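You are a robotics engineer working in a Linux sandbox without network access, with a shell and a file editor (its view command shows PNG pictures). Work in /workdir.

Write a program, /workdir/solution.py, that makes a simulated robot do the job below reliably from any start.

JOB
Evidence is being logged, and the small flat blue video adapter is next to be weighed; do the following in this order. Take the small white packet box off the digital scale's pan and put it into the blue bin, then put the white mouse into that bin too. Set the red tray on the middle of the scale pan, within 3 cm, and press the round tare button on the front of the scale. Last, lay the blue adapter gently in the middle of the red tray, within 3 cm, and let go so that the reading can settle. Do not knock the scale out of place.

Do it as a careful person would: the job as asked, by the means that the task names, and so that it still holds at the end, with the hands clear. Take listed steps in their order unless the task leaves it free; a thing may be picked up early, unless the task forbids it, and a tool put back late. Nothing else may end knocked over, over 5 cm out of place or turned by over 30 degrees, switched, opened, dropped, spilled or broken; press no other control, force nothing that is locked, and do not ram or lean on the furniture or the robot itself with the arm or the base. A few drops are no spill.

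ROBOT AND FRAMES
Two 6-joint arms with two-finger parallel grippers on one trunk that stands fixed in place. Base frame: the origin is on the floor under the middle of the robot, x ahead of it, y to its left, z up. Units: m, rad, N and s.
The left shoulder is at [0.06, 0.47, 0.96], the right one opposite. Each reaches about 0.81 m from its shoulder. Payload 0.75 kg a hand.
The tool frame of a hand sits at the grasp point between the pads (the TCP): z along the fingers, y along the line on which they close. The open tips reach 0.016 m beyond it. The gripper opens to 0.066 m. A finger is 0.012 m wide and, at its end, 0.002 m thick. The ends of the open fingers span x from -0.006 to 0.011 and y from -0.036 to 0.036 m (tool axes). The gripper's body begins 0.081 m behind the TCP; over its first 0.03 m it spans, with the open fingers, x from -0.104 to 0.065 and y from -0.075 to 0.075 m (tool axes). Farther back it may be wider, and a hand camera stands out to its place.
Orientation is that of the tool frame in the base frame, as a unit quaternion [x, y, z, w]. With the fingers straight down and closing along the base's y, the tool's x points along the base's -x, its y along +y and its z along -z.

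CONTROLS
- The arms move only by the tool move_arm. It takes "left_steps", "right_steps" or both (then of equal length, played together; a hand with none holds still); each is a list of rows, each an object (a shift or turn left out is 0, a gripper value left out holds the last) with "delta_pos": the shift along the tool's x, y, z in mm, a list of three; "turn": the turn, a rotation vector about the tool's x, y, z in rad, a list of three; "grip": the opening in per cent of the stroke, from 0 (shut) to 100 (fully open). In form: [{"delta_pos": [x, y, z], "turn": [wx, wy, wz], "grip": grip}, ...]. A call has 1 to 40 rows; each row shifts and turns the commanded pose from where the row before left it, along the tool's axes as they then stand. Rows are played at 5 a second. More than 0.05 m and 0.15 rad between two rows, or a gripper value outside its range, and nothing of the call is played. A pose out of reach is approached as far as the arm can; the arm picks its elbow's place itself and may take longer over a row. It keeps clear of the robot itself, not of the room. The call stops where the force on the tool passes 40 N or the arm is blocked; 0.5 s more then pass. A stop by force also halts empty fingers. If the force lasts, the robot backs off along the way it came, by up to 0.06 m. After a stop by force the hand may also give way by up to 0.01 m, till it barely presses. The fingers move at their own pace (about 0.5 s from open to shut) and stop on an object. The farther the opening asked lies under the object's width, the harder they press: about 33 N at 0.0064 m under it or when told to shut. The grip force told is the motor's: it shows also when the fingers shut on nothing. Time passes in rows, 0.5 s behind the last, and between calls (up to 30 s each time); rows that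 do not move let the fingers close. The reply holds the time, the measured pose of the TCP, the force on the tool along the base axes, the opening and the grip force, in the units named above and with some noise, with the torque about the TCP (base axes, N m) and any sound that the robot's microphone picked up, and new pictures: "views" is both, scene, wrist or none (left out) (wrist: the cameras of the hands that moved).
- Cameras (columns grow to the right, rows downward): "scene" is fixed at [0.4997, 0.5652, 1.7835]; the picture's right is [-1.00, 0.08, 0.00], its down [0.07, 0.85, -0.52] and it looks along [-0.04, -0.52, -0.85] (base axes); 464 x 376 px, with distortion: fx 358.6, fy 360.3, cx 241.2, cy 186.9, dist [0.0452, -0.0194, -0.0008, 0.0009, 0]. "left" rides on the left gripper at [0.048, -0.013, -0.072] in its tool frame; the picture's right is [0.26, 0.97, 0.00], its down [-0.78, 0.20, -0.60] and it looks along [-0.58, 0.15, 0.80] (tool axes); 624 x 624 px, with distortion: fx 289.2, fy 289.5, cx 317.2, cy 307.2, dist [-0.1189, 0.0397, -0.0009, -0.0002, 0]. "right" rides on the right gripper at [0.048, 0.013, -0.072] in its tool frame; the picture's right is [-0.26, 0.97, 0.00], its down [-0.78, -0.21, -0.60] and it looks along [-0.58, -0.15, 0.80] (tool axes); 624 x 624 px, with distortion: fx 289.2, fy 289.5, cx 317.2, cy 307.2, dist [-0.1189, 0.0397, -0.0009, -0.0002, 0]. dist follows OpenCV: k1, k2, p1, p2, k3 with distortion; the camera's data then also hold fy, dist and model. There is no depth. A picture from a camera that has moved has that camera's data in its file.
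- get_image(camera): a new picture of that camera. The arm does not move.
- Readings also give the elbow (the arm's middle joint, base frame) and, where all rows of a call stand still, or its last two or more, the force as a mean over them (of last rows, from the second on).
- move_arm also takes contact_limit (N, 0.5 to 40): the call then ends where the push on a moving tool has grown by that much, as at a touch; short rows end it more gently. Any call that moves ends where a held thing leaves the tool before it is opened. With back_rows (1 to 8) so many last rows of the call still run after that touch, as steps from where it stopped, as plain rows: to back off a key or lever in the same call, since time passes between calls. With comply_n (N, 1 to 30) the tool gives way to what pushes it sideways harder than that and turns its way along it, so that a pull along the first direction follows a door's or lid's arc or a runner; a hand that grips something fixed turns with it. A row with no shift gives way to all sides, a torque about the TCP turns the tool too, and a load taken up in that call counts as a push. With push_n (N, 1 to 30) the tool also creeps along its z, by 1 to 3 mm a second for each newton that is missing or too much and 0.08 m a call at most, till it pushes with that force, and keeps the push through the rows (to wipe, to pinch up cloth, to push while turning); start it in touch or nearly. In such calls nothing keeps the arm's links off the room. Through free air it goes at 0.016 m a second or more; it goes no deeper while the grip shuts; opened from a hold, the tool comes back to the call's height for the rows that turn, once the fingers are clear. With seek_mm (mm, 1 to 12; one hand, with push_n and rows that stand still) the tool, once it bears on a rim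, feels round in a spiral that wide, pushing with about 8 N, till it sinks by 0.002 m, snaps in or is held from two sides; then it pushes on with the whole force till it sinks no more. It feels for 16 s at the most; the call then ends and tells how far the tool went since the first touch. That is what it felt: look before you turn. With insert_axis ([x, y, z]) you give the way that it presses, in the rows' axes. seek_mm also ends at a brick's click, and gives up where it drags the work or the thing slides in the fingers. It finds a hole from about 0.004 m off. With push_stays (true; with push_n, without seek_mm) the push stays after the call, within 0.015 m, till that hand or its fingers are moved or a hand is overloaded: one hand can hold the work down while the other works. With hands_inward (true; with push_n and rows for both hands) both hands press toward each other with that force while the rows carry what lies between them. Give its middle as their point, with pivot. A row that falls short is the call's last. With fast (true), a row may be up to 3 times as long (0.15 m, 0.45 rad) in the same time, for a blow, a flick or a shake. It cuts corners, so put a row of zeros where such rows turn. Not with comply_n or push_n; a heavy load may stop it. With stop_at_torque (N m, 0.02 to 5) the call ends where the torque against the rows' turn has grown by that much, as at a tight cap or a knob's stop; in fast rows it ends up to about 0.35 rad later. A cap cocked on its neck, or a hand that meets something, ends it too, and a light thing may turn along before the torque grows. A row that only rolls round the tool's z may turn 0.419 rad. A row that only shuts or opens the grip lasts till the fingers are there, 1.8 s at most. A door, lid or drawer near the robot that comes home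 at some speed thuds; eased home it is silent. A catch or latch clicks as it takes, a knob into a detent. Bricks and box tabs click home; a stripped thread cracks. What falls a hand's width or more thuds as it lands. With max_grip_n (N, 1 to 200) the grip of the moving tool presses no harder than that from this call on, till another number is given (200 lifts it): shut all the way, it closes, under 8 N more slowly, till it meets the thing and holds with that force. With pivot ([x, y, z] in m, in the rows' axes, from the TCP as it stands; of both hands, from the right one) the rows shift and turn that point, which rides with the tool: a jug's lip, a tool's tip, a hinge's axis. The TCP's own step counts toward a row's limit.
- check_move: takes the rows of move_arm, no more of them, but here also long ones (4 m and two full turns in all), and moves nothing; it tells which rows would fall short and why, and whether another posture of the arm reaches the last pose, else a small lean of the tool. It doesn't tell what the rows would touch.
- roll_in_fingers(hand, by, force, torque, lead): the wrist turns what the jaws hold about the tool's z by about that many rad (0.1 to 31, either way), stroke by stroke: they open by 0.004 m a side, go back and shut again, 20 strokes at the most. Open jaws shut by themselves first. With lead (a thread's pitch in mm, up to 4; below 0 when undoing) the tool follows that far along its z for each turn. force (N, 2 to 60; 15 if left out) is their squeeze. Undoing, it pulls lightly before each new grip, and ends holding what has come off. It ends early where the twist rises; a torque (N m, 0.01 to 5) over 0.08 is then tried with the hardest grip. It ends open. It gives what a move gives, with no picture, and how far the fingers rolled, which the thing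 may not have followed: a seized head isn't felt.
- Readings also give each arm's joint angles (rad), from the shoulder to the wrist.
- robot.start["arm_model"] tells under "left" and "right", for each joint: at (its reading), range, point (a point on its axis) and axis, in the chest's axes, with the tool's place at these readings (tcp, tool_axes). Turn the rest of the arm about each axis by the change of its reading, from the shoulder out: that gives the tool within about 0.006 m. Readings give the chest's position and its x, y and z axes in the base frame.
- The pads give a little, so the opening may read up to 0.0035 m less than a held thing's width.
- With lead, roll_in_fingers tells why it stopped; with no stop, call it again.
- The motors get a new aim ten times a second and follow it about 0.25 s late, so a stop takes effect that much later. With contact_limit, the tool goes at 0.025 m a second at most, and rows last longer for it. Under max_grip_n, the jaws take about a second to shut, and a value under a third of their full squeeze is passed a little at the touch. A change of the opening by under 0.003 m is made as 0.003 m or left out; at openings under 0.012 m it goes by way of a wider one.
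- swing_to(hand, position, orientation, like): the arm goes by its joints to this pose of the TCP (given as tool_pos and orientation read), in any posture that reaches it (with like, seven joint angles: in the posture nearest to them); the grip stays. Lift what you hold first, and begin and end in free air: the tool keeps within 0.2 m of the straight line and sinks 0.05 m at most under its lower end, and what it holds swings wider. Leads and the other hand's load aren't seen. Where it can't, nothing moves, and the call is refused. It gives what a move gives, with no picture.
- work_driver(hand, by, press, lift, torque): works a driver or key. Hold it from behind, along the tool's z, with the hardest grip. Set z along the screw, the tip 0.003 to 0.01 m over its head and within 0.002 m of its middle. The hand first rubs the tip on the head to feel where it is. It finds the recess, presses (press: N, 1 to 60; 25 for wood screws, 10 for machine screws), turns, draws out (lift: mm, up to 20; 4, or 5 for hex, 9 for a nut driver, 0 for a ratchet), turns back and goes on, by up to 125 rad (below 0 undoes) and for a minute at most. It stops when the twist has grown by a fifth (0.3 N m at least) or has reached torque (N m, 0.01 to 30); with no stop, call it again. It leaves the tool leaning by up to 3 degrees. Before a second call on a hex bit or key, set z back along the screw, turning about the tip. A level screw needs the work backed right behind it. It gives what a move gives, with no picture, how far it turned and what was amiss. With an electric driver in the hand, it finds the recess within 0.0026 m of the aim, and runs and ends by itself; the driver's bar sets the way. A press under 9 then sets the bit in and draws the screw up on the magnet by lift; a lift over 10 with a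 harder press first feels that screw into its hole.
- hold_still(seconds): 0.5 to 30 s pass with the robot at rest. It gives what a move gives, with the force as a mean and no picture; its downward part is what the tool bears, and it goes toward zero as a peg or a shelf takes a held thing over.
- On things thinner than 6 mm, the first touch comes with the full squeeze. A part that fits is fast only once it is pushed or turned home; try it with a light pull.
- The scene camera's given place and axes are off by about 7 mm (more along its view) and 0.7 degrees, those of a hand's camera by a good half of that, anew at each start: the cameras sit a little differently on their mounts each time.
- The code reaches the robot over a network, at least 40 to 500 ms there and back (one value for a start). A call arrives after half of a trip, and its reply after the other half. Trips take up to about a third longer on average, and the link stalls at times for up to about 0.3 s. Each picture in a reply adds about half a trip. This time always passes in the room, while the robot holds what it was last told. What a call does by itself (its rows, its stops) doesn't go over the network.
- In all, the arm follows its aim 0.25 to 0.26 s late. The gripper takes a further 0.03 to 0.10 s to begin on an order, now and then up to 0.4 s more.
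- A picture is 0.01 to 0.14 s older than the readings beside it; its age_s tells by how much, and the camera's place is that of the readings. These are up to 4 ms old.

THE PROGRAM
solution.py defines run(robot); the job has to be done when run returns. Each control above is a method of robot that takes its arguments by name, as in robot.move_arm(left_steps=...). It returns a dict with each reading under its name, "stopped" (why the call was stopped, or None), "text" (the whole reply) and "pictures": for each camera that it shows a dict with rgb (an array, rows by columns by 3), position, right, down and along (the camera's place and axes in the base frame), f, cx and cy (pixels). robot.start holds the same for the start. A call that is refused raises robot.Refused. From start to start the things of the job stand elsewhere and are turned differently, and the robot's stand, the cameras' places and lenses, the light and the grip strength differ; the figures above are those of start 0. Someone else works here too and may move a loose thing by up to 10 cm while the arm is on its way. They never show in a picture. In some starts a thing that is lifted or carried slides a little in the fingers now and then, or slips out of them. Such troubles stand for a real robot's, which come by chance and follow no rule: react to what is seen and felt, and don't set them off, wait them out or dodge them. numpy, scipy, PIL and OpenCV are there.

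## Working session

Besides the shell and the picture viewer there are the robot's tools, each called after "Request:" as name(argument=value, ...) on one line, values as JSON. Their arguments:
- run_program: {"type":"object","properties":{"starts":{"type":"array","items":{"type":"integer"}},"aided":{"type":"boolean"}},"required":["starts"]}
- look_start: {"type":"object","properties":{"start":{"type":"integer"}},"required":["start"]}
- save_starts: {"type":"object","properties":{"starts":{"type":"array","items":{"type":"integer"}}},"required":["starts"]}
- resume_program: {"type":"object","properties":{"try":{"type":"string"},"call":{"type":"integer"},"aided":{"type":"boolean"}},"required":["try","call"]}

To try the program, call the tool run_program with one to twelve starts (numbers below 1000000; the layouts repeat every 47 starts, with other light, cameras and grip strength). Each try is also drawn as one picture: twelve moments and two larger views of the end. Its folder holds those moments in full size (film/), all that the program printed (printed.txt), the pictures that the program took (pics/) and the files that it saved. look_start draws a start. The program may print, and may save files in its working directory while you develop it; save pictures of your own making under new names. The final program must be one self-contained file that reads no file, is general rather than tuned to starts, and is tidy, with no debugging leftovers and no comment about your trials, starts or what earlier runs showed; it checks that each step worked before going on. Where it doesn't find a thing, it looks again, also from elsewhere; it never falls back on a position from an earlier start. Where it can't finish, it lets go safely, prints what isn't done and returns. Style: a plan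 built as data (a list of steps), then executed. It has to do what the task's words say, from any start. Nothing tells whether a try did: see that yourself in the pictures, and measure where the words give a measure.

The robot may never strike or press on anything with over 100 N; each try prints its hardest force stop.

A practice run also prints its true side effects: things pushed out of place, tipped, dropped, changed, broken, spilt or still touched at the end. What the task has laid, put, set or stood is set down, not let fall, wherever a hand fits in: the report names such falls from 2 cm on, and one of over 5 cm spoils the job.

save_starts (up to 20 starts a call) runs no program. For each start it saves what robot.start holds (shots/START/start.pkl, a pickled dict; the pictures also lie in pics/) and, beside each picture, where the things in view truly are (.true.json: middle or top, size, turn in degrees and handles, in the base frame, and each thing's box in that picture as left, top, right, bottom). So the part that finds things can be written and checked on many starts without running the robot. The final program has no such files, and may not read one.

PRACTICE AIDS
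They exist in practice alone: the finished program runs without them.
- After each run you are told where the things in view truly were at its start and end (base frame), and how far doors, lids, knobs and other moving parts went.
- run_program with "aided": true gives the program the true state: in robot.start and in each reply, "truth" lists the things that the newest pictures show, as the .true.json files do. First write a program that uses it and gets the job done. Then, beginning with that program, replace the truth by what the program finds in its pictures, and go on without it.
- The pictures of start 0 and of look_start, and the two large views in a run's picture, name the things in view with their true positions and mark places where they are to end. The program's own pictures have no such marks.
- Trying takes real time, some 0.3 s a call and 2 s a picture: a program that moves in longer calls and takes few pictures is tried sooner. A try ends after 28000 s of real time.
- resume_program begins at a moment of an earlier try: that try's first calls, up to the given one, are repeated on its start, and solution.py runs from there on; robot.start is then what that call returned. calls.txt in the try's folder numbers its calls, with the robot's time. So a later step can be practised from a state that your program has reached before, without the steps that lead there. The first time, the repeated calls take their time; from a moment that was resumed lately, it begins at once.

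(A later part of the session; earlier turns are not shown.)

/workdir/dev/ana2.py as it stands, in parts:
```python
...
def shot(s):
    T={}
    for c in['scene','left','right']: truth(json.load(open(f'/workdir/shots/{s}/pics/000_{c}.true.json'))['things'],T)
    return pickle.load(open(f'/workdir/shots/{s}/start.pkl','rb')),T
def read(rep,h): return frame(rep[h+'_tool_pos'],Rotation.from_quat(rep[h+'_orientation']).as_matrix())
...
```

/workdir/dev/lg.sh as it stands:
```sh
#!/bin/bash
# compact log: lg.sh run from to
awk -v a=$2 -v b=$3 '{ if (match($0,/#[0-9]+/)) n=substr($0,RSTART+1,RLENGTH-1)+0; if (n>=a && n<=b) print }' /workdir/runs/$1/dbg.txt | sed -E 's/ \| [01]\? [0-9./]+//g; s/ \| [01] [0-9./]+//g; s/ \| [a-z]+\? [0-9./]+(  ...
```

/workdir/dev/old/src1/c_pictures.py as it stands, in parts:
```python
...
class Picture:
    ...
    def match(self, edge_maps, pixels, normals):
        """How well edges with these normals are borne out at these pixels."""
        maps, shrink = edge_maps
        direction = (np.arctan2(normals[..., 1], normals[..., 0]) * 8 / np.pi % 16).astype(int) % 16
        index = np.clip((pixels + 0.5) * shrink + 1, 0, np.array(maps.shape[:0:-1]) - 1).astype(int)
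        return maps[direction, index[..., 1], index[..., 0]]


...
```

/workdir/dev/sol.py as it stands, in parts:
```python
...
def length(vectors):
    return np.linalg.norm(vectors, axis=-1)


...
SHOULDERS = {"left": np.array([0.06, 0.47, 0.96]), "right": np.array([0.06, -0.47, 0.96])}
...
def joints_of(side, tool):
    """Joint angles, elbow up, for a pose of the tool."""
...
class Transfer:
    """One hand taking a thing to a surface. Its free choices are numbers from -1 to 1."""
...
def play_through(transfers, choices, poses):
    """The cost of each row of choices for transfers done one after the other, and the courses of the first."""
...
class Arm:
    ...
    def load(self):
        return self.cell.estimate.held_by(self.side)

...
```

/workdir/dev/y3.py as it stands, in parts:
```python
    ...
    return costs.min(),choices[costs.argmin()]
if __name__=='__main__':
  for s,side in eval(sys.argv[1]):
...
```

```bash
cd /workdir/dev; cat > y4.py <<'E'
from ana2 import *
import sys
from y3 import opt
def opt2(transfers,poses,rounds,batch,top=80,last=3,s0=0.5,s1=0.04,k=3.5,cross=0.1,mom=0.4,seed=0):
    R=np.random.default_rng(seed)
    size = Transfer.CHOICES;n=len(transfers)
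    choices = R.uniform(-1, 1, (2000, size * n))
    choices *= np.tile([1, 1, 1, 1, 1, 1, 0.3, 0.6, 0.6, 1, 0.4, 0.4, 0.5, 1], n)
    costs = play_through(transfers, choices, poses)[0]
    for count, step in zip(np.geomspace(top, last, rounds).astype(int), np.geomspace(s0, s1, rounds)):
        order = np.argsort(costs)[:count]
        choices, costs = choices[order], costs[order]
        shape = (count, batch // count, choices.shape[1])
        change = R.normal(size=shape) * step * R.lognormal(0, 0.8, shape[:2] + (1,))* (R.random(shape) < k / shape[2])
        if mom: change += (R.random(shape)<mom/shape[2])*-choices[:,None]*R.random(shape)
        tries = np.clip(choices[:, None] + change , -1, 1)
        if cross and n>1:
            other=choices[R.integers(count,size=shape[:2])]
            mask=np.repeat(R.random(shape[:2]+(n,))<cross,size,-1)
            tries=np.where(mask,other,tries)
        tried = play_through(transfers, tries.reshape(-1, shape[2]), poses)[0].reshape(shape[:2])
        # merge the improving steps
        rank=np.argsort(tried,1)[:,:6];rows=np.arange(count)[:,None]
        steps=(tries-choices[:,None])[rows,rank]*(tried[rows,rank]<costs[:,None])[...,None]
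        mix=R.uniform(-0.3,1.5,(count,max(2,batch//count//3),steps.shape[1]))*(R.random((count,max(2,batch//count//3),steps.shape[1]))<0.6);mix[...,0]=R.uniform(0.7,2,mix.shape[:2])
        more=np.clip(choices[:,None]+mix@steps,-1,1)
        tries=np.concatenate([tries,more],1);tried=np.c_[tried,play_through(transfers, more.reshape(-1, shape[2]), poses)[0].reshape(count,-1)]
        better = tried.min(1) < costs
        choices[better], costs[better] = tries[np.arange(count), tried.argmin(1)][better], tried.min(1)[better]
    return costs.min(),choices[costs.argmin()]
if __name__=='__main__':
  for s,side in eval(sys.argv[1]):
    st,P=shot(s);T=[Transfer(side,'box','bin',False),Transfer('right','mouse','bin',False)]
    for kw in [dict(rounds=28,batch=400,mom=0),dict(rounds=28,batch=400,mom=1),dict(rounds=28,batch=400,mom=1,k=2,s1=0.1),dict(rounds=28,batch=400,mom=1,k=2,s1=0.1,top=40,last=5)]:
        t=time.time();print(s,side,kw,np.array([opt2(T,P,seed=i,**kw)[0] for i in range(4)]).round(1),'%.1fs'%((time.time()-t)/4),flush=True)
E
export OMP_NUM_THREADS=1; (python3 y4.py "[(31,'left'),(45,'left')]" > /tmp/a.txt &  python3 y4.py "[(0,'left'),(36,'right')]" > /tmp/b.txt; wait); cat /tmp/a.txt /tmp/b.txt
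```

```text
31 left {'rounds': 28, 'batch': 400, 'mom': 0} [6.3 6.8 7.7 6.7] 6.9s
31 left {'rounds': 28, 'batch': 400, 'mom': 1} [ 6.5 14.   7.3  8. ] 7.3s
31 left {'rounds': 28, 'batch': 400, 'mom': 1, 'k': 2, 's1': 0.1} [ 6.4  6.8 24.3 11.9] 6.5s
31 left {'rounds': 28, 'batch': 400, 'mom': 1, 'k': 2, 's1': 0.1, 'top': 40, 'last': 5} [12.2  6.5 49.9 24.7] 8.1s
45 left {'rounds': 28, 'batch': 400, 'mom': 0} [43.5 30.3 35.2 35.3] 8.1s
45 left {'rounds': 28, 'batch': 400, 'mom': 1} [34.9 37.  34.  28.4] 8.2s
45 left {'rounds': 28, 'batch': 400, 'mom': 1, 'k': 2, 's1': 0.1} [41.2 33.5 34.4 40.4] 7.0s
45 left {'rounds': 28, 'batch': 400, 'mom': 1, 'k': 2, 's1': 0.1, 'top': 40, 'last': 5} [51.6 37.4 37.2 35.6] 6.2s
0 left {'rounds': 28, 'batch': 400, 'mom': 0} [29.2 44.5 51.7 46.5] 6.6s
0 left {'rounds': 28, 'batch': 400, 'mom': 1} [39.8 54.1 33.2 29.6] 6.5s
0 left {'rounds': 28, 'batch': 400, 'mom': 1, 'k': 2, 's1': 0.1} [49.8 57.1 36.1 41.9] 8.3s
0 left {'rounds': 28, 'batch': 400, 'mom': 1, 'k': 2, 's1': 0.1, 'top': 40, 'last': 5} [37.2 39.6 52.  57.7] 8.9s
36 right {'rounds': 28, 'batch': 400, 'mom': 0} [ 8.7  8.9  8.  10.9] 6.1s
36 right {'rounds': 28, 'batch': 400, 'mom': 1} [21.5 19.1  9.9  8.1] 6.1s
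36 right {'rounds': 28, 'batch': 400, 'mom': 1, 'k': 2, 's1': 0.1} [ 9.  13.1 13.7 20.7] 6.5s
36 right {'rounds': 28, 'batch': 400, 'mom': 1, 'k': 2, 's1': 0.1, 'top': 40, 'last': 5} [14.3 13.1  9.2  9.7] 6.6s
```

```bash
cd /workdir/dev; cat > y5.py <<'E'
from ana2 import *
import glob
for r in sorted(glob.glob('/workdir/runs/0*')):
    try: C=pickle.load(open(r+'/calls.pkl','rb'))
    except: continue
    if r.split('/')[-1]<'007': continue
    last={}
    for i,(k,kw,rep) in enumerate(C):
        if k=='get_image': continue
        for h in SHOULDERS:
            q=joints_of(h,read(rep,h))
            if h+'_steps' in kw:
                F=np.array(rep[h+'_ft_force'])
                if (rep['stopped'] and 'force' in str(rep['stopped'])) or length(F)>30:
                    print(r.split('/')[-1],i,h[0],'n%d'%len(kw[h+'_steps']),'bend %.2f->%.2f'%(last[h][2],q[2]),'lift %.2f->%.2f'%(last[h][1],q[1]),'F %.0f'%length(F),str(rep['stopped'])[:70] if rep['stopped'] else '')
            last[h]=q
E
python3 y5.py; python3 - <<'E'
import pickle
C=pickle.load(open('/workdir/runs/010_start45/calls.pkl','rb'))
for k,kw,rep in C:
    if rep.get('stopped') and 'force' in rep['stopped']: print(rep['text'][:900]); break
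E
```

```text
009_start1 12 r n2 bend 0.55->0.53 lift 0.82->0.84 F 35 
009_start1 44 r n2 bend 0.48->0.49 lift 0.98->0.94 F 36 
009_start1 71 r n27 bend 2.13->0.28 lift 0.07->0.88 F 36 
009_start1 77 r n2 bend 0.41->0.44 lift 0.98->0.98 F 30 
009_start1 78 r n2 bend 0.44->0.46 lift 0.98->0.95 F 8 stopped in row 2 (right hand): the force on the tool passed its limit 
009_start1 80 r n13 bend 0.45->0.53 lift 0.95->0.94 F 37 
009_start1 82 r n6 bend 0.53->0.33 lift 0.94->0.97 F 38 
009_start1 83 r n7 bend 0.33->0.36 lift 0.97->0.94 F 32 stopped in row 3 (right hand): the force on the tool passed its limit 
009_start1 86 r n9 bend 0.34->0.37 lift 0.85->0.81 F 35 stopped in row 2 (right hand): the force on the tool passed its limit 
009_start1 121 l n23 bend 1.55->0.46 lift 0.59->0.87 F 31 
009_start1 125 l n5 bend 0.51->0.70 lift 0.91->0.89 F 31 
009_start2 9 r n2 bend 0.49->0.51 lift 1.01->0.94 F 32 
009_start2 17 r n5 bend 0.54->0.61 lift 1.05->1.00 F 33 
009_start2 93 r n29 bend 1.30->0.34 lift 0.76->0.94 F 33 
009_start2 96 r n7 bend 0.34->0.35 lift 0.94->1.03 F 32 
009_start2 141 l n34 bend 1.70->0.28 lift 0.46->0.92 F 35 
009_start2 150 l n10 bend 0.37->0.51 lift 1.04->0.99 F 30 
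009_start2 151 l n5 bend 0.51->0.53 lift 0.99->0.99 F 33 
009_start2 152 l n6 bend 0.53->0.36 lift 0.99->1.01 F 36 
010_start0 9 l n3 bend 0.46->0.48 lift 0.85->0.83 F 37 
010_start0 26 l n11 bend 0.58->0.33 lift 0.88->0.85 F 33 
010_start0 81 r n26 bend 2.18->0.26 lift 0.29->1.04 F 30 
010_start0 85 r n5 bend 0.35->0.33 lift 1.06->1.14 F 31 
010_start0 87 r n2 bend 0.33->0.40 lift 1.14->1.12 F 38 
010_start0 112 l n27 bend 0.92->0.36 lift 0.88->0.85 F 33 
010_start2 14 r n6 bend 0.43->0.53 lift 1.09->1.02 F 33 
010_start2 62 r n29 bend 1.36->0.35 lift 0.75->0.97 F 31 
010_start2 68 r n2 bend 0.48->0.53 lift 1.04->1.03 F 37 
010_start2 93 l n31 bend 1.69->0.28 lift 0.44->0.91 F 34 
010_start2 99 l n2 bend 0.42->0.47 lift 0.99->0.97 F 37 
010_start23 12 r n2 bend 0.43->0.45 lift 0.87->0.85 F 37 
010_start23 15 r n2 bend 0.46->0.50 lift 0.89->0.87 F 36 
010_start23 48 r n40 bend 1.49->0.51 lift 0.54->0.88 F 31 
010_start23 78 r n10 bend 0.14->0.32 lift 1.14->1.07 F 37 
010_start23 114 l n2 bend 0.43->0.47 lift 1.00->1.00 F 36 
010_start23 115 l n10 bend 0.47->0.53 lift 1.00->0.99 F 34 
010_start31 19 l n24 bend 1.56->0.36 lift 0.19->1.04 F 33 
010_start31 22 l n11 bend 0.36->0.43 lift 1.04->0.98 F 34 
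010_start31 34 l n2 bend 0.52->0.54 lift 1.07->1.07 F 32 
010_start31 42 l n4 bend 0.54->0.66 lift 1.11->1.09 F 30 
010_start31 55 l n29 bend 1.74->0.38 lift -0.41->1.07 F 36 
010_start31 60 l n2 bend 0.37->0.38 lift 1.11->1.11 F 32 
010_start31 62 l n6 bend 0.37->0.40 lift 1.11->1.09 F 34 stopped in row 3 (left hand): the force on the tool passed its limit a
010_start31 63 l n6 bend 0.40->0.49 lift 1.09->1.07 F 36 
010_start31 64 l n2 bend 0.49->0.49 lift 1.07->1.06 F 29 stopped in row 2 (left hand): the force on the tool passed its limit a
010_start31 66 l n2 bend 0.51->0.51 lift 1.05->1.05 F 36 
010_start31 67 l n2 bend 0.51->0.51 lift 1.05->1.05 F 29 stopped in row 2 (left hand): the force on the tool passed its limit a
010_start31 70 l n7 bend 0.49->0.52 lift 1.06->1.05 F 24 stopped in row 7 (left hand): the force on the tool passed its limit a
010_start31 71 l n7 bend 0.52->0.49 lift 1.05->1.06 F 31 
010_start31 72 l n2 bend 0.49->0.50 lift 1.06->1.06 F 27 stopped in row 2 (left hand): the force on the tool passed its limit a
010_start31 73 l n3 bend 0.50->0.51 lift 1.06->1.06 F 17 stopped in row 3 (left hand): the force on the tool passed its limit a
010_start31 75 l n2 bend 0.50->0.51 lift 1.06->1.06 F 23 stopped in row 2 (left hand): the force on the tool passed its limit a
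010_start31 76 l n3 bend 0.51->0.50 lift 1.06->1.06 F 33 
010_start31 77 l n2 bend 0.50->0.50 lift 1.06->1.06 F 28 stopped in row 2 (left hand): the force on the tool passed its limit a
010_start31 79 l n40 bend 0.51->0.55 lift 1.05->1.04 F 18 stopped in row 40 (left hand): the force on the tool passed its limit 
010_start31 80 l n40 bend 0.55->0.53 lift 1.04->1.05 F 26 stopped in row 40 (left hand): the force on the tool passed its limit 
010_start31 81 l n40 bend 0.53->0.55 lift 1.05->1.04 F 35 
010_start31 82 l n2 bend 0.55->0.55 lift 1.04->1.04 F 39 
010_start31 89 l n2 bend 0.53->0.47 lift 1.06->1.09 F 32 
010_start31 90 l n4 bend 0.47->0.44 lift 1.09->1.16 F 30 
010_start31 92 l n2 bend 0.44->0.47 lift 1.16->1.16 F 37 
010_start45 23 l n5 bend 0.84->0.69 lift 0.82->0.96 F 32 
010_start45 24 l n5 bend 0.69->0.48 lift 0.96->1.13 F 39 
010_start45 26 l n2 bend 0.48->0.45 lift 1.13->1.15 F 36 
010_start45 27 l n10 bend 0.45->0.35 lift 1.15->1.22 F 37 
010_start45 29 l n11 bend 0.35->0.40 lift 1.22->1.19 F 38 stopped in row 3 (left hand): the force on the tool passed its limit a
010_start45 30 l n12 bend 0.40->0.42 lift 1.19->1.15 F 37 stopped in row 4 (left hand): the force on the tool passed its limit a
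010_start45 31 l n10 bend 0.42->0.47 lift 1.15->1.13 F 36 stopped in row 3 (left hand): the force on the tool passed its limit a
010_start45 32 l n9 bend 0.47->0.51 lift 1.13->1.10 F 36 stopped in row 3 (left hand): the force on the tool passed its limit a
010_start45 35 l n3 bend 0.82->0.72 lift 0.86->0.92 F 31 
010_start45 45 l n23 bend 0.79->0.31 lift 0.94->1.11 F 38 
010_start45 48 l n19 bend 0.31->0.33 lift 1.11->1.09 F 34 stopped in row 3 (left hand): the force on the tool passed its limit a
010_start45 49 l n19 bend 0.33->0.35 lift 1.09->1.08 F 39 stopped in row 3 (left hand): the force on the tool passed its limit a
010_start45 50 l n18 bend 0.35->0.38 lift 1.08->1.03 F 31 stopped in row 12 (left hand): the force on the tool passed its limit 
010_start45 51 l n9 bend 0.38->0.37 lift 1.03->1.01 F 37 stopped in row 4 (left hand): the force on the tool passed its limit a
010_start45 52 l n5 bend 0.37->0.46 lift 1.01->0.98 F 36 stopped in row 4 (left hand): the force on the tool passed its limit a
010_start45 53 l n5 bend 0.46->0.77 lift 0.98->0.86 F 35 
010_start45 57 l n5 bend 0.86->0.73 lift 0.88->1.01 F 30 
010_start45 62 l n3 bend 0.73->0.73 lift 1.01->1.01 F 31 
010_start45 63 l n2 bend 0.73->0.71 lift 1.01->1.02 F 37 
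010_start45 64 l n2 bend 0.71->0.71 lift 1.02->1.02 F 33 
010_start45 65 l n2 bend 0.71->0.71 lift 1.02->1.02 F 33 
010_start45 66 l n17 bend 0.71->0.70 lift 1.02->1.03 F 10 stopped in row 4 (left hand): the force on the tool passed its limit a
010_start45 67 l n17 bend 0.70->0.67 lift 1.03->1.05 F 31 
010_start45 68 l n3 bend 0.67->0.67 lift 1.05->1.05 F 30 
010_start45 87 r n25 bend 2.01->0.38 lift 0.41->1.00 F 36 
010_start45 91 r n5 bend 0.40->0.37 lift 1.05->1.14 F 34 
010_start45 96 r n12 bend 0.39->0.37 lift 1.17->0.99 F 33 
010_start45 109 l n19 bend 0.84->0.38 lift 0.70->0.83 F 38 
010_start45 115 l n2 bend 0.44->0.54 lift 0.95->0.91 F 38 
010_start45 116 l n11 bend 0.54->0.63 lift 0.91->0.88 F 32 
010_start45 117 l n2 bend 0.63->0.63 lift 0.88->0.88 F 31 
010_start45 153 l n33 bend 1.78->0.34 lift 0.37->0.87 F 36 
010_start45 159 l n2 bend 0.53->0.57 lift 0.92->0.91 F 37 
010_start7 53 r n2 bend 0.40->0.46 lift 1.14->1.12 F 30 
010_start7 68 r n29 bend 1.35->0.35 lift 0.75->0.97 F 32 
010_start7 74 r n2 bend 0.41->0.45 lift 1.08->1.08 F 33 
010_start7 75 r n8 bend 0.45->0.50 lift 1.08->1.07 F 35 
010_start7 80 r n2 bend 0.30->0.31 lift 1.26->1.25 F 24 stopped in row 2 (right hand): the force on the tool passed its limit 
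010_start7 82 r n2 bend 0.34->0.33 lift 1.24->1.24 F 37 
010_start7 83 r n2 bend 0.33->0.32 lift 1.24->1.25 F 5 stopped in row 2 (right hand): the force on the tool passed its limit 
010_start7 84 r n3 bend 0.32->0.34 lift 1.25->1.24 F 33 
010_start7 94 l n17 bend 1.75->0.55 lift -0.40->0.67 F 33 
010_start7 99 l n15 bend 1.37->0.58 lift 0.04->0.73 F 33 
010_start7 105 l n15 bend 0.71->0.62 lift 0.96->1.00 F 31 
010_start7 106 l n2 bend 0.62->0.64 lift 1.00->1.00 F 34 
010_start7 110 l n9 bend 0.81->0.64 lift 0.74->0.88 F 33 
010_start7 112 l n14 bend 0.64->0.63 lift 0.88->0.88 F 32 
t: 78.0
left_tool_pos: [0.6405, 0.0264, 0.9443]
left_orientation: [0.183, 0.884, -0.069, 0.425]
left_ft_force: [-27.8, 25.0, -3.9]
left_torque: [-0.23, -0.37, -0.1]
left_gripper_width: 0.0621
left_grasp_force: 0.1
left_joint angles: [0.728, 0.99, 0.0, 0.595, -0.421, 0.745, 0.508]
left_elbow: [0.272, 0.281, 1.075]
right_tool_pos: [0.3068, -0.3803, 1.1187]
right_orientation: [-0.213, 0.961, 0.035, 0.172]
right_ft_force: [2.8, 1.7, 2.6]
right_torque: [-0.1, 0.17, -0.04]
right_gripper_width: 0.066
right_grasp_force: 0.1
right_joint angles: [0.321, -0.531, 0.0, 1.909, 0.035, 1.412, -0.113]
right_elbow: [-0.035, -0.502, 1.249]
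left joints allow a turn about the tool's z of: [3.491, -2.443]
chest position: [0.0001, 0.0, 0.96]
chest axes: [[1.0, 0.0, 0.0], [0.0, 1.0, 0.0], [0.0, 0.0, 1.0]]
stops so far: 1, the hardest at 40 N
stopped in row 3 (left hand): the force on the tool passed its limit a
```

```bash
cd /workdir; cat > dev/y6.py <<'E'
import re,sys,glob,numpy as np
rows=[]
for f in sorted(sum([glob.glob('/workdir/runs/'+a+'*/dbg.txt') for a in sys.argv[1:]],[])):
    for l in open(f):
        m=re.match(r'\s+#(\d+) t\d+ (\w) n(\d+) to \[(.*?)\] err \[(.*?)\] ([\d.]+) F.* w[\d.-]+( touch)?',l)
        if m: rows.append((f.split('/')[-2],int(m[1]),int(m[3]),np.array(m[4].split(),float),np.array(m[5].split(),float),float(m[6]),bool(m[7])))
free=[r for r in rows if not r[6]]
e=np.array([r[4] for r in free]);print(len(free),'norm pct',np.percentile(np.linalg.norm(e,axis=1),[50,90,97,99]).round(1),'z pct',np.percentile(e[:,2],[1,5,50,95,99]).round(1))
for r in free:
    if np.linalg.norm(r[4])>9: print(r[0],r[1],'n',r[2],r[3],r[4],r[5])
t=np.array([r[4][2] for r in rows if r[6]]);print('touch z',np.sort(t).round(0))
E
python3 dev/y6.py 009 010
```

```text
565 norm pct [ 2.3  8.1 18.  55.9] z pct [-11.6  -5.1   0.1  12.3  55.4]
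009_start1 42 n 31 [ 0.598 -0.324  0.973] [-0.   0.3 18.7] 2.1
009_start1 43 n 1 [ 0.598 -0.324  0.973] [  0.6   0.4 -16.2] 1.4
009_start1 50 n 1 [ 0.595 -0.326  0.885] [ -2.2  -0.9 -15.7] 1.4
009_start1 51 n 1 [ 0.595 -0.326  0.885] [ 0.8 -0.6 15.4] 1.5
009_start1 77 n 1 [ 0.504 -0.052  0.989] [  2.4   0.5 -10. ] 0.8
009_start2 8 n 1 [0.445 0.042 1.061] [  1.8   1.9 -17.8] 1.7
009_start2 9 n 1 [0.445 0.042 1.061] [-1.3 -2.2 14.7] 1.3
009_start2 46 n 9 [ 0.33  -0.176  1.096] [-0.2 -2.3  9.3] 1.1
009_start2 50 n 2 [ 0.34  -0.151  0.922] [  0.3   1.  -11.6] 1.8
009_start2 51 n 1 [ 0.34  -0.151  0.922] [-0.4  0.6 11.6] 1.5
009_start2 97 n 4 [0.561 0.043 0.993] [-1.3 -1.7 -9.5] 0.8
010_start0 6 n 17 [0.522 0.085 1.077] [-2.6  2.9 18.4] 1.8
010_start0 65 n 4 [ 0.576 -0.163  0.932] [-0.4  1.4 10.4] 1.2
010_start0 68 n 26 [ 0.507 -0.197  1.058] [-2.6 -3.  12.4] 1.4
010_start2 14 n 5 [0.462 0.042 1.034] [ 1.6 -0.3 -8.9] 0.7
010_start31 25 n 4 [ 0.54  -0.045  1.   ] [ 0.9 -0.3 24.4] 2.5
010_start31 26 n 1 [ 0.54  -0.045  1.   ] [ 3.7  1.1 22.5] 2.7
010_start31 27 n 1 [ 0.54  -0.045  1.   ] [ 3.5  5.1 12.6] 1.1
010_start31 29 n 4 [ 0.543 -0.05   0.96 ] [ -7.2  -3.8 -10. ] 1.1
010_start31 30 n 1 [ 0.543 -0.05   0.96 ] [ -9.1  -2.2 -19.3] 2.5
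010_start31 58 n 4 [ 0.542 -0.014  0.941] [ 2.8  1.5 15.4] 1.5
010_start31 59 n 1 [ 0.542 -0.014  0.941] [ 3.3  0.5 15.3] 1.5
010_start31 60 n 1 [ 0.542 -0.014  0.941] [ 3.  -1.1 15.4] 1.9
010_start31 61 n 1 [ 0.542 -0.014  0.941] [ 0.2 -1.5 15.2] 1.5
010_start31 63 n 5 [ 0.543 -0.015  0.901] [ 5.6 -7.7 55.4] 6.1
010_start31 65 n 1 [ 0.543 -0.015  0.901] [ 3.8 -6.5 55.3] 6.0
010_start31 66 n 1 [ 0.543 -0.015  0.901] [ 3.8 -5.1 55.4] 5.7
010_start31 68 n 1 [ 0.543 -0.015  0.901] [ 4.  -5.9 55.7] 5.6
010_start31 71 n 6 [ 0.542 -0.014  0.893] [ 7.1 -6.6 63.2] 6.3
010_start31 74 n 1 [ 0.542 -0.014  0.893] [ 7.2 -6.8 63.2] 6.6
010_start31 76 n 1 [ 0.542 -0.014  0.893] [ 6.2 -6.6 63.2] 6.3
010_start31 78 n 1 [ 0.542 -0.014  0.893] [ 6.2 -7.2 63.2] 6.8
010_start31 84 n 11 [ 0.535 -0.006  1.061] [-1.4  2.2 15.6] 1.0
010_start45 62 n 2 [0.567 0.007 0.901] [-0.8  1.  15. ] 1.1
010_start45 63 n 1 [0.567 0.007 0.901] [ 1.5 -1.6 15. ] 1.5
010_start45 64 n 1 [0.567 0.007 0.901] [ 1.5 -1.8 15. ] 1.4
010_start45 65 n 1 [0.567 0.007 0.901] [ 1.6 -1.9 14.7] 1.5
010_start45 69 n 10 [0.53  0.03  0.998] [-1.   2.1 11.9] 1.4
010_start45 85 n 5 [ 0.42  -0.215  0.9  ] [ -6.6   0.3 -11.7] 2.3
010_start7 79 n 17 [ 0.628 -0.262  0.897] [ 2.6  3.2 45.8] 2.6
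010_start7 81 n 1 [ 0.628 -0.262  0.897] [ 3.2  2.6 46.2] 3.6
010_start7 82 n 1 [ 0.628 -0.262  0.897] [ 3.2  3.1 46.6] 3.6
010_start7 84 n 1 [ 0.628 -0.262  0.897] [ 3.7  3.  46.5] 3.8
010_start7 86 n 21 [ 0.549 -0.235  1.054] [-0.8  0.7  9.5] 1.9
010_start7 105 n 14 [0.658 0.599 0.92 ] [0.6 8.8 2.8] 1.2
010_start7 108 n 9 [0.643 0.603 1.023] [  1.7  -7.3 -13.3] 2.2
touch z [-2. -2.  0.  0.  1.  1.  1.  1.  1.  1.  1.  1.  1.  1.  2.  2.  2.  2.
  2.  2.  2.  2.  2.  3.  3.  3.  3.  3.  3.  3.  4.  4.  4.  5.  5.  5.
  5.  5.  6.  6.  6.  6.  7.  8.  8.  8.  8.  9. 11. 15. 28. 81.]
```

```bash
cd /workdir; grep -l "left the tool" runs/*/dbg.txt; bash dev/lg.sh 010_start0 50 76 190 | cut -c1-190; echo; bash dev/lg.sh 010_start45 140 158 190
```

```text
runs/009_start2/dbg.txt
runs/010_start0/dbg.txt
runs/010_start45/dbg.txt
 #50 t175 r n35 to [ 0.39 -0.175 0.919] err [-2.2 -3.2 -1.3] 0.3 F[1.5,0.9,6.1] w66.0
#51 look right ['mouse'] 8.0s | mou 0.98/1.0 (-0 -0 1 y1)
 #52 t184 r n1 to [ 0.388 -0.176 0.919] err [1.2 1. 0.7] 0.0 F[-5.5,-7.5,0.4] w66.0
 #53 t186 r n3 to [ 0.397 -0.171 0.891] err [-2. -1. -1.4] 0.3 F[0.2,0.1,6.0] w66.0
#54 look right ['mouse'] 9.7s | mou 0.96/1.0 (-0 -0 1 y1)
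 #55 t198 r n1 to [ 0.399 -0.17 0.884] err [2.2 0.9 1.6] 0.3 F[-9.5,-8.8,0.6] w66.0
 #56 t199 r n1 to [ 0.399 -0.17 0.884] err [ 0.5 0.1 -0.4] 0.4 F[4.1,2.7,3.7] w66.0
 #57 t201 r n7 to [ 0.407 -0.165 0.858] err [-0.1 -0.4 0.1] 0.0 F[-8.7,-7.5,2.4] w66.0
 #58 grip 0 -> 60.7 force 22.9
 #59 t204 r n5 to [ 0.397 -0.171 0.891] err [-2.5 -0.5 -3.3] 0.7 F[10.8,8.9,-6.2] w60.7
#60 look right [] 0.5s | mou 0.66/1.0 (0 -1 2 y1 t2/0)
plan [('r', 'mouse', 'bin')] cost 23.9 tilt 90 target [ 0.577 -0.155 0.854] lean 12 1.5s
 #62 t223 r n71 to [ 0.568 -0.165 0.972] err [ 2.6 -1.5 4. ] 1.2 F[-22.3,-12.6,-7.8] w60.7
#63 look scene ['bin'] 0.9s | sca 1.00/1.0 (3 1 -0 y0) | box 1.00/0.8 (4 -1 -0 y0) | bin 0.93/0.6 (3 1 -0 y0) | tra 1.00/0.6 (3 2 0 y1) | mou 1.00/0.4 (3 -2 -1 y1 t14/11) | ada 1.00/1.0 (3 1
#64 look right ['bin'] 0.8s | box 1.00/0.4 (3 -1 -0 y0) | tra 0.96/0.3 (3 0 1 y0) | mou 0.83/1.0 (3 0 3 y-0 t13/11)
 #65 t227 r n4 to [ 0.576 -0.163 0.932] err [-0.4 1.4 10.4] 1.2 F[5.8,3.6,10.7] w59.8
 #66 t228 r n1 to [ 0.576 -0.163 0.932] err [-0.3 0.3 5. ] 0.4 F[-19.6,-7.7,2.3] w60.0
 #67 STOP ['stopped in row 4 (right hand): the held thing left the tool; the commanded pose is now the measured one']
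SETBACK the mouse slipped out of the fingers
 #68 t237 r n26 to [ 0.507 -0.197 1.058] err [-2.6 -3. 12.4] 1.4 F[21.3,13.6,8.5] w66.0
#69 look right ['mouse'] 4.5s | box 0.99/0.9 (-0 -3 0 y-2) | bin 0.98/0.7 (-0 -2 -0 y-0) | tra! 0.57/0.6 (3 -1 1 y-1) | mou 1.00/0.6 (13 2 1 y-173 t0/180)
plan [('r', 'tray', 'scale')] cost 8.0 tilt 50 target [0.561 0.158 0.947] lean 1 2.1s
 #70 t247 r n12 to [ 0.386 -0.269 0.913] err [3.4 1.5 2.4] 0.8 F[2.8,0.5,5.8] w31.8
#71 look right ['tray'] 1.6s | bin 0.87/0.3 (0 -1 0 y-0) | tra 0.86/0.9 (0 -2 0 y1)
 #72 t250 r n1 to [ 0.383 -0.271 0.913] err [-0.3 1.2 0.3] 0.2 F[7.7,9.7,-6.7] w31.8
 #73 t252 r n3 to [ 0.402 -0.272 0.89 ] err [ 1.3 -0.2 1.6] 0.2 F[-9.6,-5.3,3.8] w31.8
#74 look right ['tray'] 1.6s | bin 0.80/0.2 (1 -1 0 y0) | tra 0.83/0.8 (-0 -2 0 y1)
 #75 t255 r n1 to [ 0.406 -0.272 0.885] err [-0.2 0.6 0.1] 0.2 F[-7.9,-6.3,3.5] w31.8
 #76 t258 r n8 to [ 0.424 -0.272 0.863] err [2.1 0.1 1.9] 0.2 F[-7.5,-3.9,5.7] w31.8

 #140 STOP ['stopped in row 1 (left hand): the held thing left the tool; the commanded pose is now the measured one']
SETBACK the adapter slipped out of the fingers
 #141 t437 l n16 to [0.429 0.479 1.066] err [-3. -1.3 6. ] 1.1 F[-3.9,0.3,-10.1] w65.8
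#142 look left ['adapter'] 1.4s | sca 0.99/0.2 (3 3 -0 y-0) | ada 1.00/1.0 (2 3 -0 y-0)
plan [('l', 'adapter', 'tray')] cost 0.9 tilt 21 target [0.568 0.267 0.951] lean 0 2.1s
 #143 t445 l n14 to [0.458 0.483 0.92 ] err [3.1 1. 1.2] 0.4 F[3.5,0.8,7.5] w65.8
#144 look left ['adapter'] 1.1s | sca 0.85/0.3 (3 3 0 y-0) | tra 0.88/0.7 (4 1 0 y0) | ada 0.98/1.0 (1 4 -0 y0)
 #145 t449 l n1 to [0.457 0.485 0.92 ] err [ 0.4 -0.4 -1.2] 0.4 F[17.0,2.5,-1.3] w65.8
 #146 t450 l n3 to [0.463 0.476 0.892] err [-0.2 -0.3 1.5] 0.2 F[2.7,2.2,6.1] w65.8
#147 look left ['adapter'] 1.3s | sca 0.79/0.3 (3 3 0 y-0) | tra 1.00/0.8 (4 1 0 y0) | ada 0.96/1.0 (1 5 -0 y0)
 #148 t454 l n1 to [0.465 0.474 0.885] err [ 0.1 -0.3 -0.1] 0.2 F[3.3,1.4,7.0] w65.8
 #149 t457 l n7 to [0.471 0.466 0.859] err [-0.8 0.6 0.5] 0.4 F[2.4,1.6,6.0] w65.8
 #150 grip 0 -> 39.3 force 13.0
 #151 t461 l n5 to [0.462 0.477 0.892] err [ 0.1 -0.3 -0.5] 0.3 F[-1.5,-2.0,-10.3] w39.3
#152 look left [] 0.7s | sca 0.78/0.2 (3 3 0 y-0) | tra 0.99/0.6 (4 1 0 y0) | ada 0.95/0.7 (3 4 -1 y-1 t0/0)
plan [('l', 'adapter', 'tray')] cost 0.4 tilt 90 target [0.567 0.268 0.951] lean 0 2.7s
 #153 t474 l n32 to [0.539 0.278 1.071] err [0.5 0.2 1.6] 0.8 F[-28.1,16.0,-16.1] w39.3
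#154 look scene ['tray'] 2.3s | sca 0.99/1.0 (3 3 0 y-0) | box 0.93/0.7 (4 2 0 y-2) | bin 0.73/0.4 (11 15 -0 y-72) | tra 1.00/1.0 (3 4 0 y-0) | ada 0.93/0.5 (1 7 3 y-1 t1/1)
#155 look left ['tray'] 3.1s | sca 0.96/0.3 (3 3 -0 y-0) | tra 0.97/0.7 (3 3 0 y-1) | ada 0.97/0.7 (2 4 0 y-0 t0/1)
 #156 t483 l n4 to [0.557 0.269 1.035] err [ 0.4 -0.1 0. ] 0.1 F[4.8,-3.5,7.5] w39.3
 #157 t485 l n4 to [0.565 0.265 0.995] err [ 0. 0.8 -4. ] 0.2 F[10.9,-6.6,7.5] w39.3
#158 look left [] 0.7s | tra 0.82/0.7 (3 3 0 y-1) | ada 0.96/0.7 (2 4 -0 y-0 t0/1)
```

```bash
cd /workdir; bash dev/lg.sh 010_start45 134 140 190; grep -B6 -A3 "left the tool" runs/009_start2/dbg.txt | cut -c1-170; python3 - <<'E'
import pickle,numpy as np
for r,lo,hi,nm in(('010_start0',63,69,'mouse'),('010_start45',136,142,'video adapter')):
    C=pickle.load(open(f'/workdir/runs/{r}/calls.pkl','rb'))
    for i in range(lo,hi+1):
        k,kw,rep=C[i]
        print(r,i,k,rep.get('t'),[(t['centre'],t['yaw'],t['tilt']) for t in rep.get('truth') or [] if t['name']==nm and t['centre'][1]>-0.35],rep.get('right_tool_pos' if nm=='mouse' else 'left_tool_pos'),rep.get('right_gripper_width' if nm=='mouse' else 'left_gripper_width'))
E
```

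```text
#134 look left ['adapter'] 1.4s | tra 0.98/1.0 (5 3 0 y-0) | ada 0.96/1.0 (5 4 -0 y0)
 #135 t419 l n1 to [0.471 0.47 0.887] err [0.8 1.1 0.1] 0.3 F[3.6,0.4,6.0] w65.8
 #136 t422 l n8 to [0.472 0.465 0.859] err [ 0. -1.1 1.3] 0.4 F[4.7,1.1,6.7] w65.8
 #137 grip 0 -> 39.3 force 13.5
 #138 t427 l n5 to [0.47 0.471 0.894] err [-0.5 0.9 -1.8] 0.4 F[-2.1,-1.3,-10.4] w40.0
#139 look left [] 1.0s | tra 0.99/0.8 (5 1 0 y-0) | ada! 0.18/0.8 (1 15 35 y-22 t0/0)
plan [('l', 'adapter', 'tray')] cost 0.4 tilt 90 target [0.569 0.268 0.951] lean 0 1.8s
 #140 STOP ['stopped in row 1 (left hand): the held thing left the tool; the commanded pose is now the measured one']
SETBACK the adapter slipped out of the fingers
   #39 t107 r n1 to [ 0.356 -0.146  0.889] err [1.6 0.7 3.4] 0.4 F[1.8, 1.1, 7.0] w66.0
   #40 t108 r n1 to [ 0.356 -0.146  0.889] err [-2.  -2.  -3.2] 0.4 F[1.8, 0.4, 5.8] w66.0
   #41 t109 r n1 to [ 0.356 -0.146  0.889] err [-0.2  0.4  0.2] 0.2 F[-8.1, -10.1, -1.4] w66.0
   #42 t111 r n8 to [ 0.359 -0.145  0.859] err [ 0.9 -0.8 -0.4] 0.2 F[0.0, 2.2, 6.5] w66.0
#43 look right [] 0.5s | sca? 0.95/0.2 (-1 -3 -0 y0) | box? 1.00/0.2 (-2 -1 -0 y0) | bin 1.00/0.5 (2 -3 0 y0) | mou 0.80/1.0 (-1 -4 1 y0) | 0 1.00/1.0 | 1 1.00/1.0
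   #44 grip 0 -> 60.2 force 22.4
   #45 STOP stopped in row 5 (right hand): the held thing left the tool; the commanded pose is now the measured one ['stopped in row 5 (right hand): the held thing left t
SETBACK the mouse slipped out of the fingers
   #46 t120 r n9 to [ 0.33  -0.176  1.096] err [-0.2 -2.3  9.3] 1.1 F[-8.7, -11.6, -9.1] w66.0
#47 look right ['mouse'] 5.2s | sca 0.97/0.6 (-1 -2 0 y0) | bin 1.00/0.7 (2 -2 -0 y0) | tra 1.00/1.0 (-1 -3 1 y0) | mou 0.99/1.0 (-2 -3 1 y180) | 0 0.82/1.0 | 1 1.00/1.0
010_start0 63 get_image None [([0.569, -0.154, 0.975], 0.0, 11)] None None
010_start0 64 get_image None [([0.569, -0.154, 0.975], 0.0, 11)] None None
010_start0 65 move_arm 227.3 [([0.575, -0.153, 0.946], 2.0, 4)] [0.5735, -0.1646, 0.9478] 0.0598
010_start0 66 move_arm 228.5 [([0.575, -0.154, 0.943], 4.0, 10)] [0.5737, -0.1656, 0.9424] 0.06
010_start0 67 move_arm 230.0 [([0.576, -0.155, 0.876], 95.0, 90)] [0.5723, -0.1688, 0.9066] 0.0365
010_start0 68 move_arm 236.6 [([0.606, -0.157, 0.861], -177.0, 180)] [0.5007, -0.2006, 1.0742] 0.066
010_start0 69 get_image None [([0.606, -0.157, 0.861], -177.0, 180)] None None
010_start45 136 move_arm 422.0 [([0.466, 0.465, 0.848], -165.0, 0)] [0.4718, 0.459, 0.8643] 0.0658
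010_start45 137 move_arm 424.4 [([0.467, 0.465, 0.848], -165.0, 0)] [0.4717, 0.4589, 0.8641] 0.0393
010_start45 138 move_arm 426.7 [([0.465, 0.473, 0.866], -165.0, 6)] [0.4695, 0.4664, 0.8967] 0.04
010_start45 139 get_image None [([0.468, 0.464, 0.848], -143.0, 0)] None None
010_start45 140 move_arm 431.8 [([0.468, 0.464, 0.848], -143.0, 0)] [0.4709, 0.4677, 0.9008] 0.0
010_start45 141 move_arm 436.6 [([0.468, 0.464, 0.848], -143.0, 0)] [0.4252, 0.4699, 1.0735] 0.0658
010_start45 142 get_image None [([0.468, 0.464, 0.848], -143.0, 0)] None None
```

```bash
cd /workdir; python3 - <<'E'
import pickle,numpy as np,cv2
C=pickle.load(open(f'/workdir/runs/010_start0/calls.pkl','rb'))
for i in (0,63,66,69):
    print(i,[(t['name'],t['centre'],t['size'],t['yaw'],t['tilt']) for t in C[i][2]['truth'] if t['name'] in('parts bin','screen wipes box')])
ims=[cv2.imread(f) for f in ['runs/010_start0/v064.jpg','runs/010_start0/v069.jpg']]
cv2.imwrite('dev/m1.png',np.hstack(ims))
E
```

```text
0 [('screen wipes box', [0.56, 0.09, 1.0], [0.075, 0.05, 0.11], 180.0, 0), ('parts bin', [0.63, -0.12, 0.885], [0.17, 0.21, 0.09], -180.0, 0)]
63 [('screen wipes box', [0.644, -0.085, 0.899], [0.075, 0.05, 0.11], 61.0, 0), ('parts bin', [0.63, -0.12, 0.885], [0.17, 0.21, 0.09], -180.0, 0)]
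66 [('screen wipes box', [0.644, -0.085, 0.899], [0.075, 0.05, 0.11], 61.0, 0), ('parts bin', [0.63, -0.12, 0.885], [0.17, 0.21, 0.09], -180.0, 0)]
69 [('screen wipes box', [0.65, -0.083, 0.899], [0.075, 0.05, 0.11], 63.0, 0), ('parts bin', [0.638, -0.119, 0.885], [0.17, 0.21, 0.09], -178.0, 0)]
```

View /workdir/dev/m1.png

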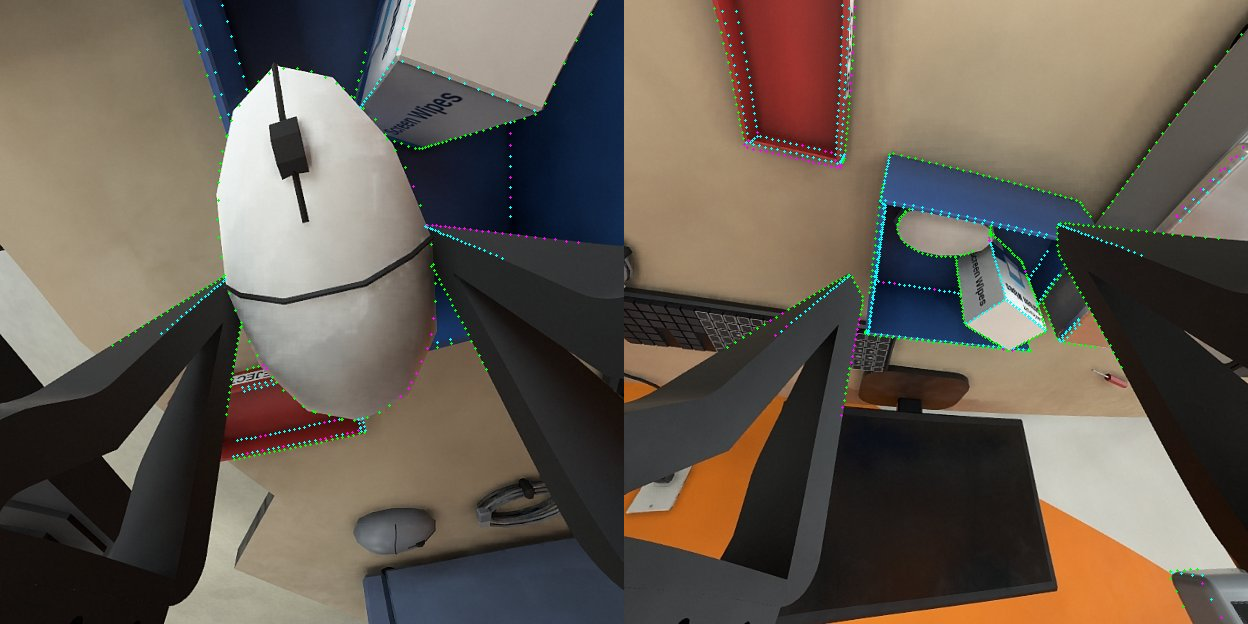

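```bash
cd /workdir; grep -E "^#|^plan" runs/010_start0/dbg.txt | sed -E 's/\| (sca|tra|ada|mou|0|1)[!?]? [0-9./]+( \([^)]*\))?//g' | sed -n 12,40p | cut -c1-150
```

```text
plan [('l', 'box', 'scale'), ('r', 'box', 'bin')] cost 2.7 tilt 90 target [0.493 0.053 0.945] lean 0 5.2s
#18 look scene ['scale'] 0.6s  | bin 0.94/0.5 (3 10 0 y1)   
#19 look left ['scale'] 0.5s  | box 0.99/0.8 (5 1 1 y2 t1/2) | bin? 0.75/0.2 (3 8 0 y1) 
#22 look left [] 0.6s  | box 0.97/0.8 (5 0 1 y2 t0/0) | bin? 1.00/0.2 (3 8 -0 y1) 
#27 look left ['box'] 1.4s  | box 1.00/1.0 (4 2 0 y1) | bin 0.90/0.4 (2 7 0 y1)   
plan [('l', 'box', 'bin')] cost 13.7 tilt 69 target [ 0.613 -0.089  0.857] lean 9 2.1s
plan [('r', 'box', 'bin')] cost 1.6 tilt 48 target [ 0.658 -0.075  0.845] lean 0 1.9s
#30 look right ['box'] 1.3s  | box 1.00/1.0 (3 -0 -0 y1)  
#33 look right ['box'] 2.4s  | box 1.00/0.9 (3 -0 0 y1)  
#38 look right [] 0.6s  | box 1.00/0.8 (3 0 -0 y1 t0/1)  
plan [('r', 'box', 'bin'), ('r', 'mouse', 'bin')] cost 28.5 tilt 90 target [ 0.645 -0.079  0.845] lean 1 5.9s
#40 look scene ['bin'] 1.0s  | box 1.00/0.8 (5 -1 -2 y1 t1/1) | bin 0.94/0.7 (5 5 -0 y1)   
#41 look right ['bin'] 5.5s  | box 1.00/0.8 (4 -1 0 y1 t0/1) | bin 0.94/0.3 (4 1 -0 y-0)  
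#44 look right [] 0.3s  | box 1.00/0.7 (3 0 -0 y0 t1/1) | bin? 1.00/0.1 (3 1 -0 y-0)  
#49 look right ['box'] 1.9s  | box 1.00/0.9 (4 -1 -0 y1) | bin 0.94/0.5 (3 0 -0 y-0)  
plan [('l', 'mouse', 'bin')] cost 23058.0 tilt 11 target [ 0.574 -0.092  0.888] lean 42 2.1s
plan [('r', 'mouse', 'bin')] cost 31.6 tilt 22 target [ 0.603 -0.147  0.856] lean 10 2.0s
plan [('l', 'mouse', 'scale'), ('r', 'mouse', 'bin')] cost 22699.4 tilt 6 target [0.499 0.132 0.956] lean 17 6.9s
plan [('r', 'mouse', 'scale'), ('l', 'mouse', 'bin')] cost 241.1 tilt 27 target [0.523 0.071 0.967] lean 26 7.0s
#51 look right ['mouse'] 8.0s     
#54 look right ['mouse'] 9.7s   
#60 look right [] 0.5s   
plan [('r', 'mouse', 'bin')] cost 23.9 tilt 90 target [ 0.577 -0.155  0.854] lean 12 1.5s
#63 look scene ['bin'] 0.9s  | box 1.00/0.8 (4 -1 -0 y0) | bin 0.93/0.6 (3 1 -0 y0)   
#64 look right ['bin'] 0.8s | box 1.00/0.4 (3 -1 -0 y0) | bin? 0.95/0.1 (3 -1 -0 y-1)    
#69 look right ['mouse'] 4.5s  | box 0.99/0.9 (-0 -3 0 y-2) | bin 0.98/0.7 (-0 -2 -0 y-0)    
plan [('r', 'tray', 'scale')] cost 8.0 tilt 50 target [0.561 0.158 0.947] lean 1 2.1s
#71 look right ['tray'] 1.6s | bin 0.87/0.3 (0 -1 0 y-0)   
#74 look right ['tray'] 1.6s | bin 0.80/0.2 (1 -1 0 y0)   
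```

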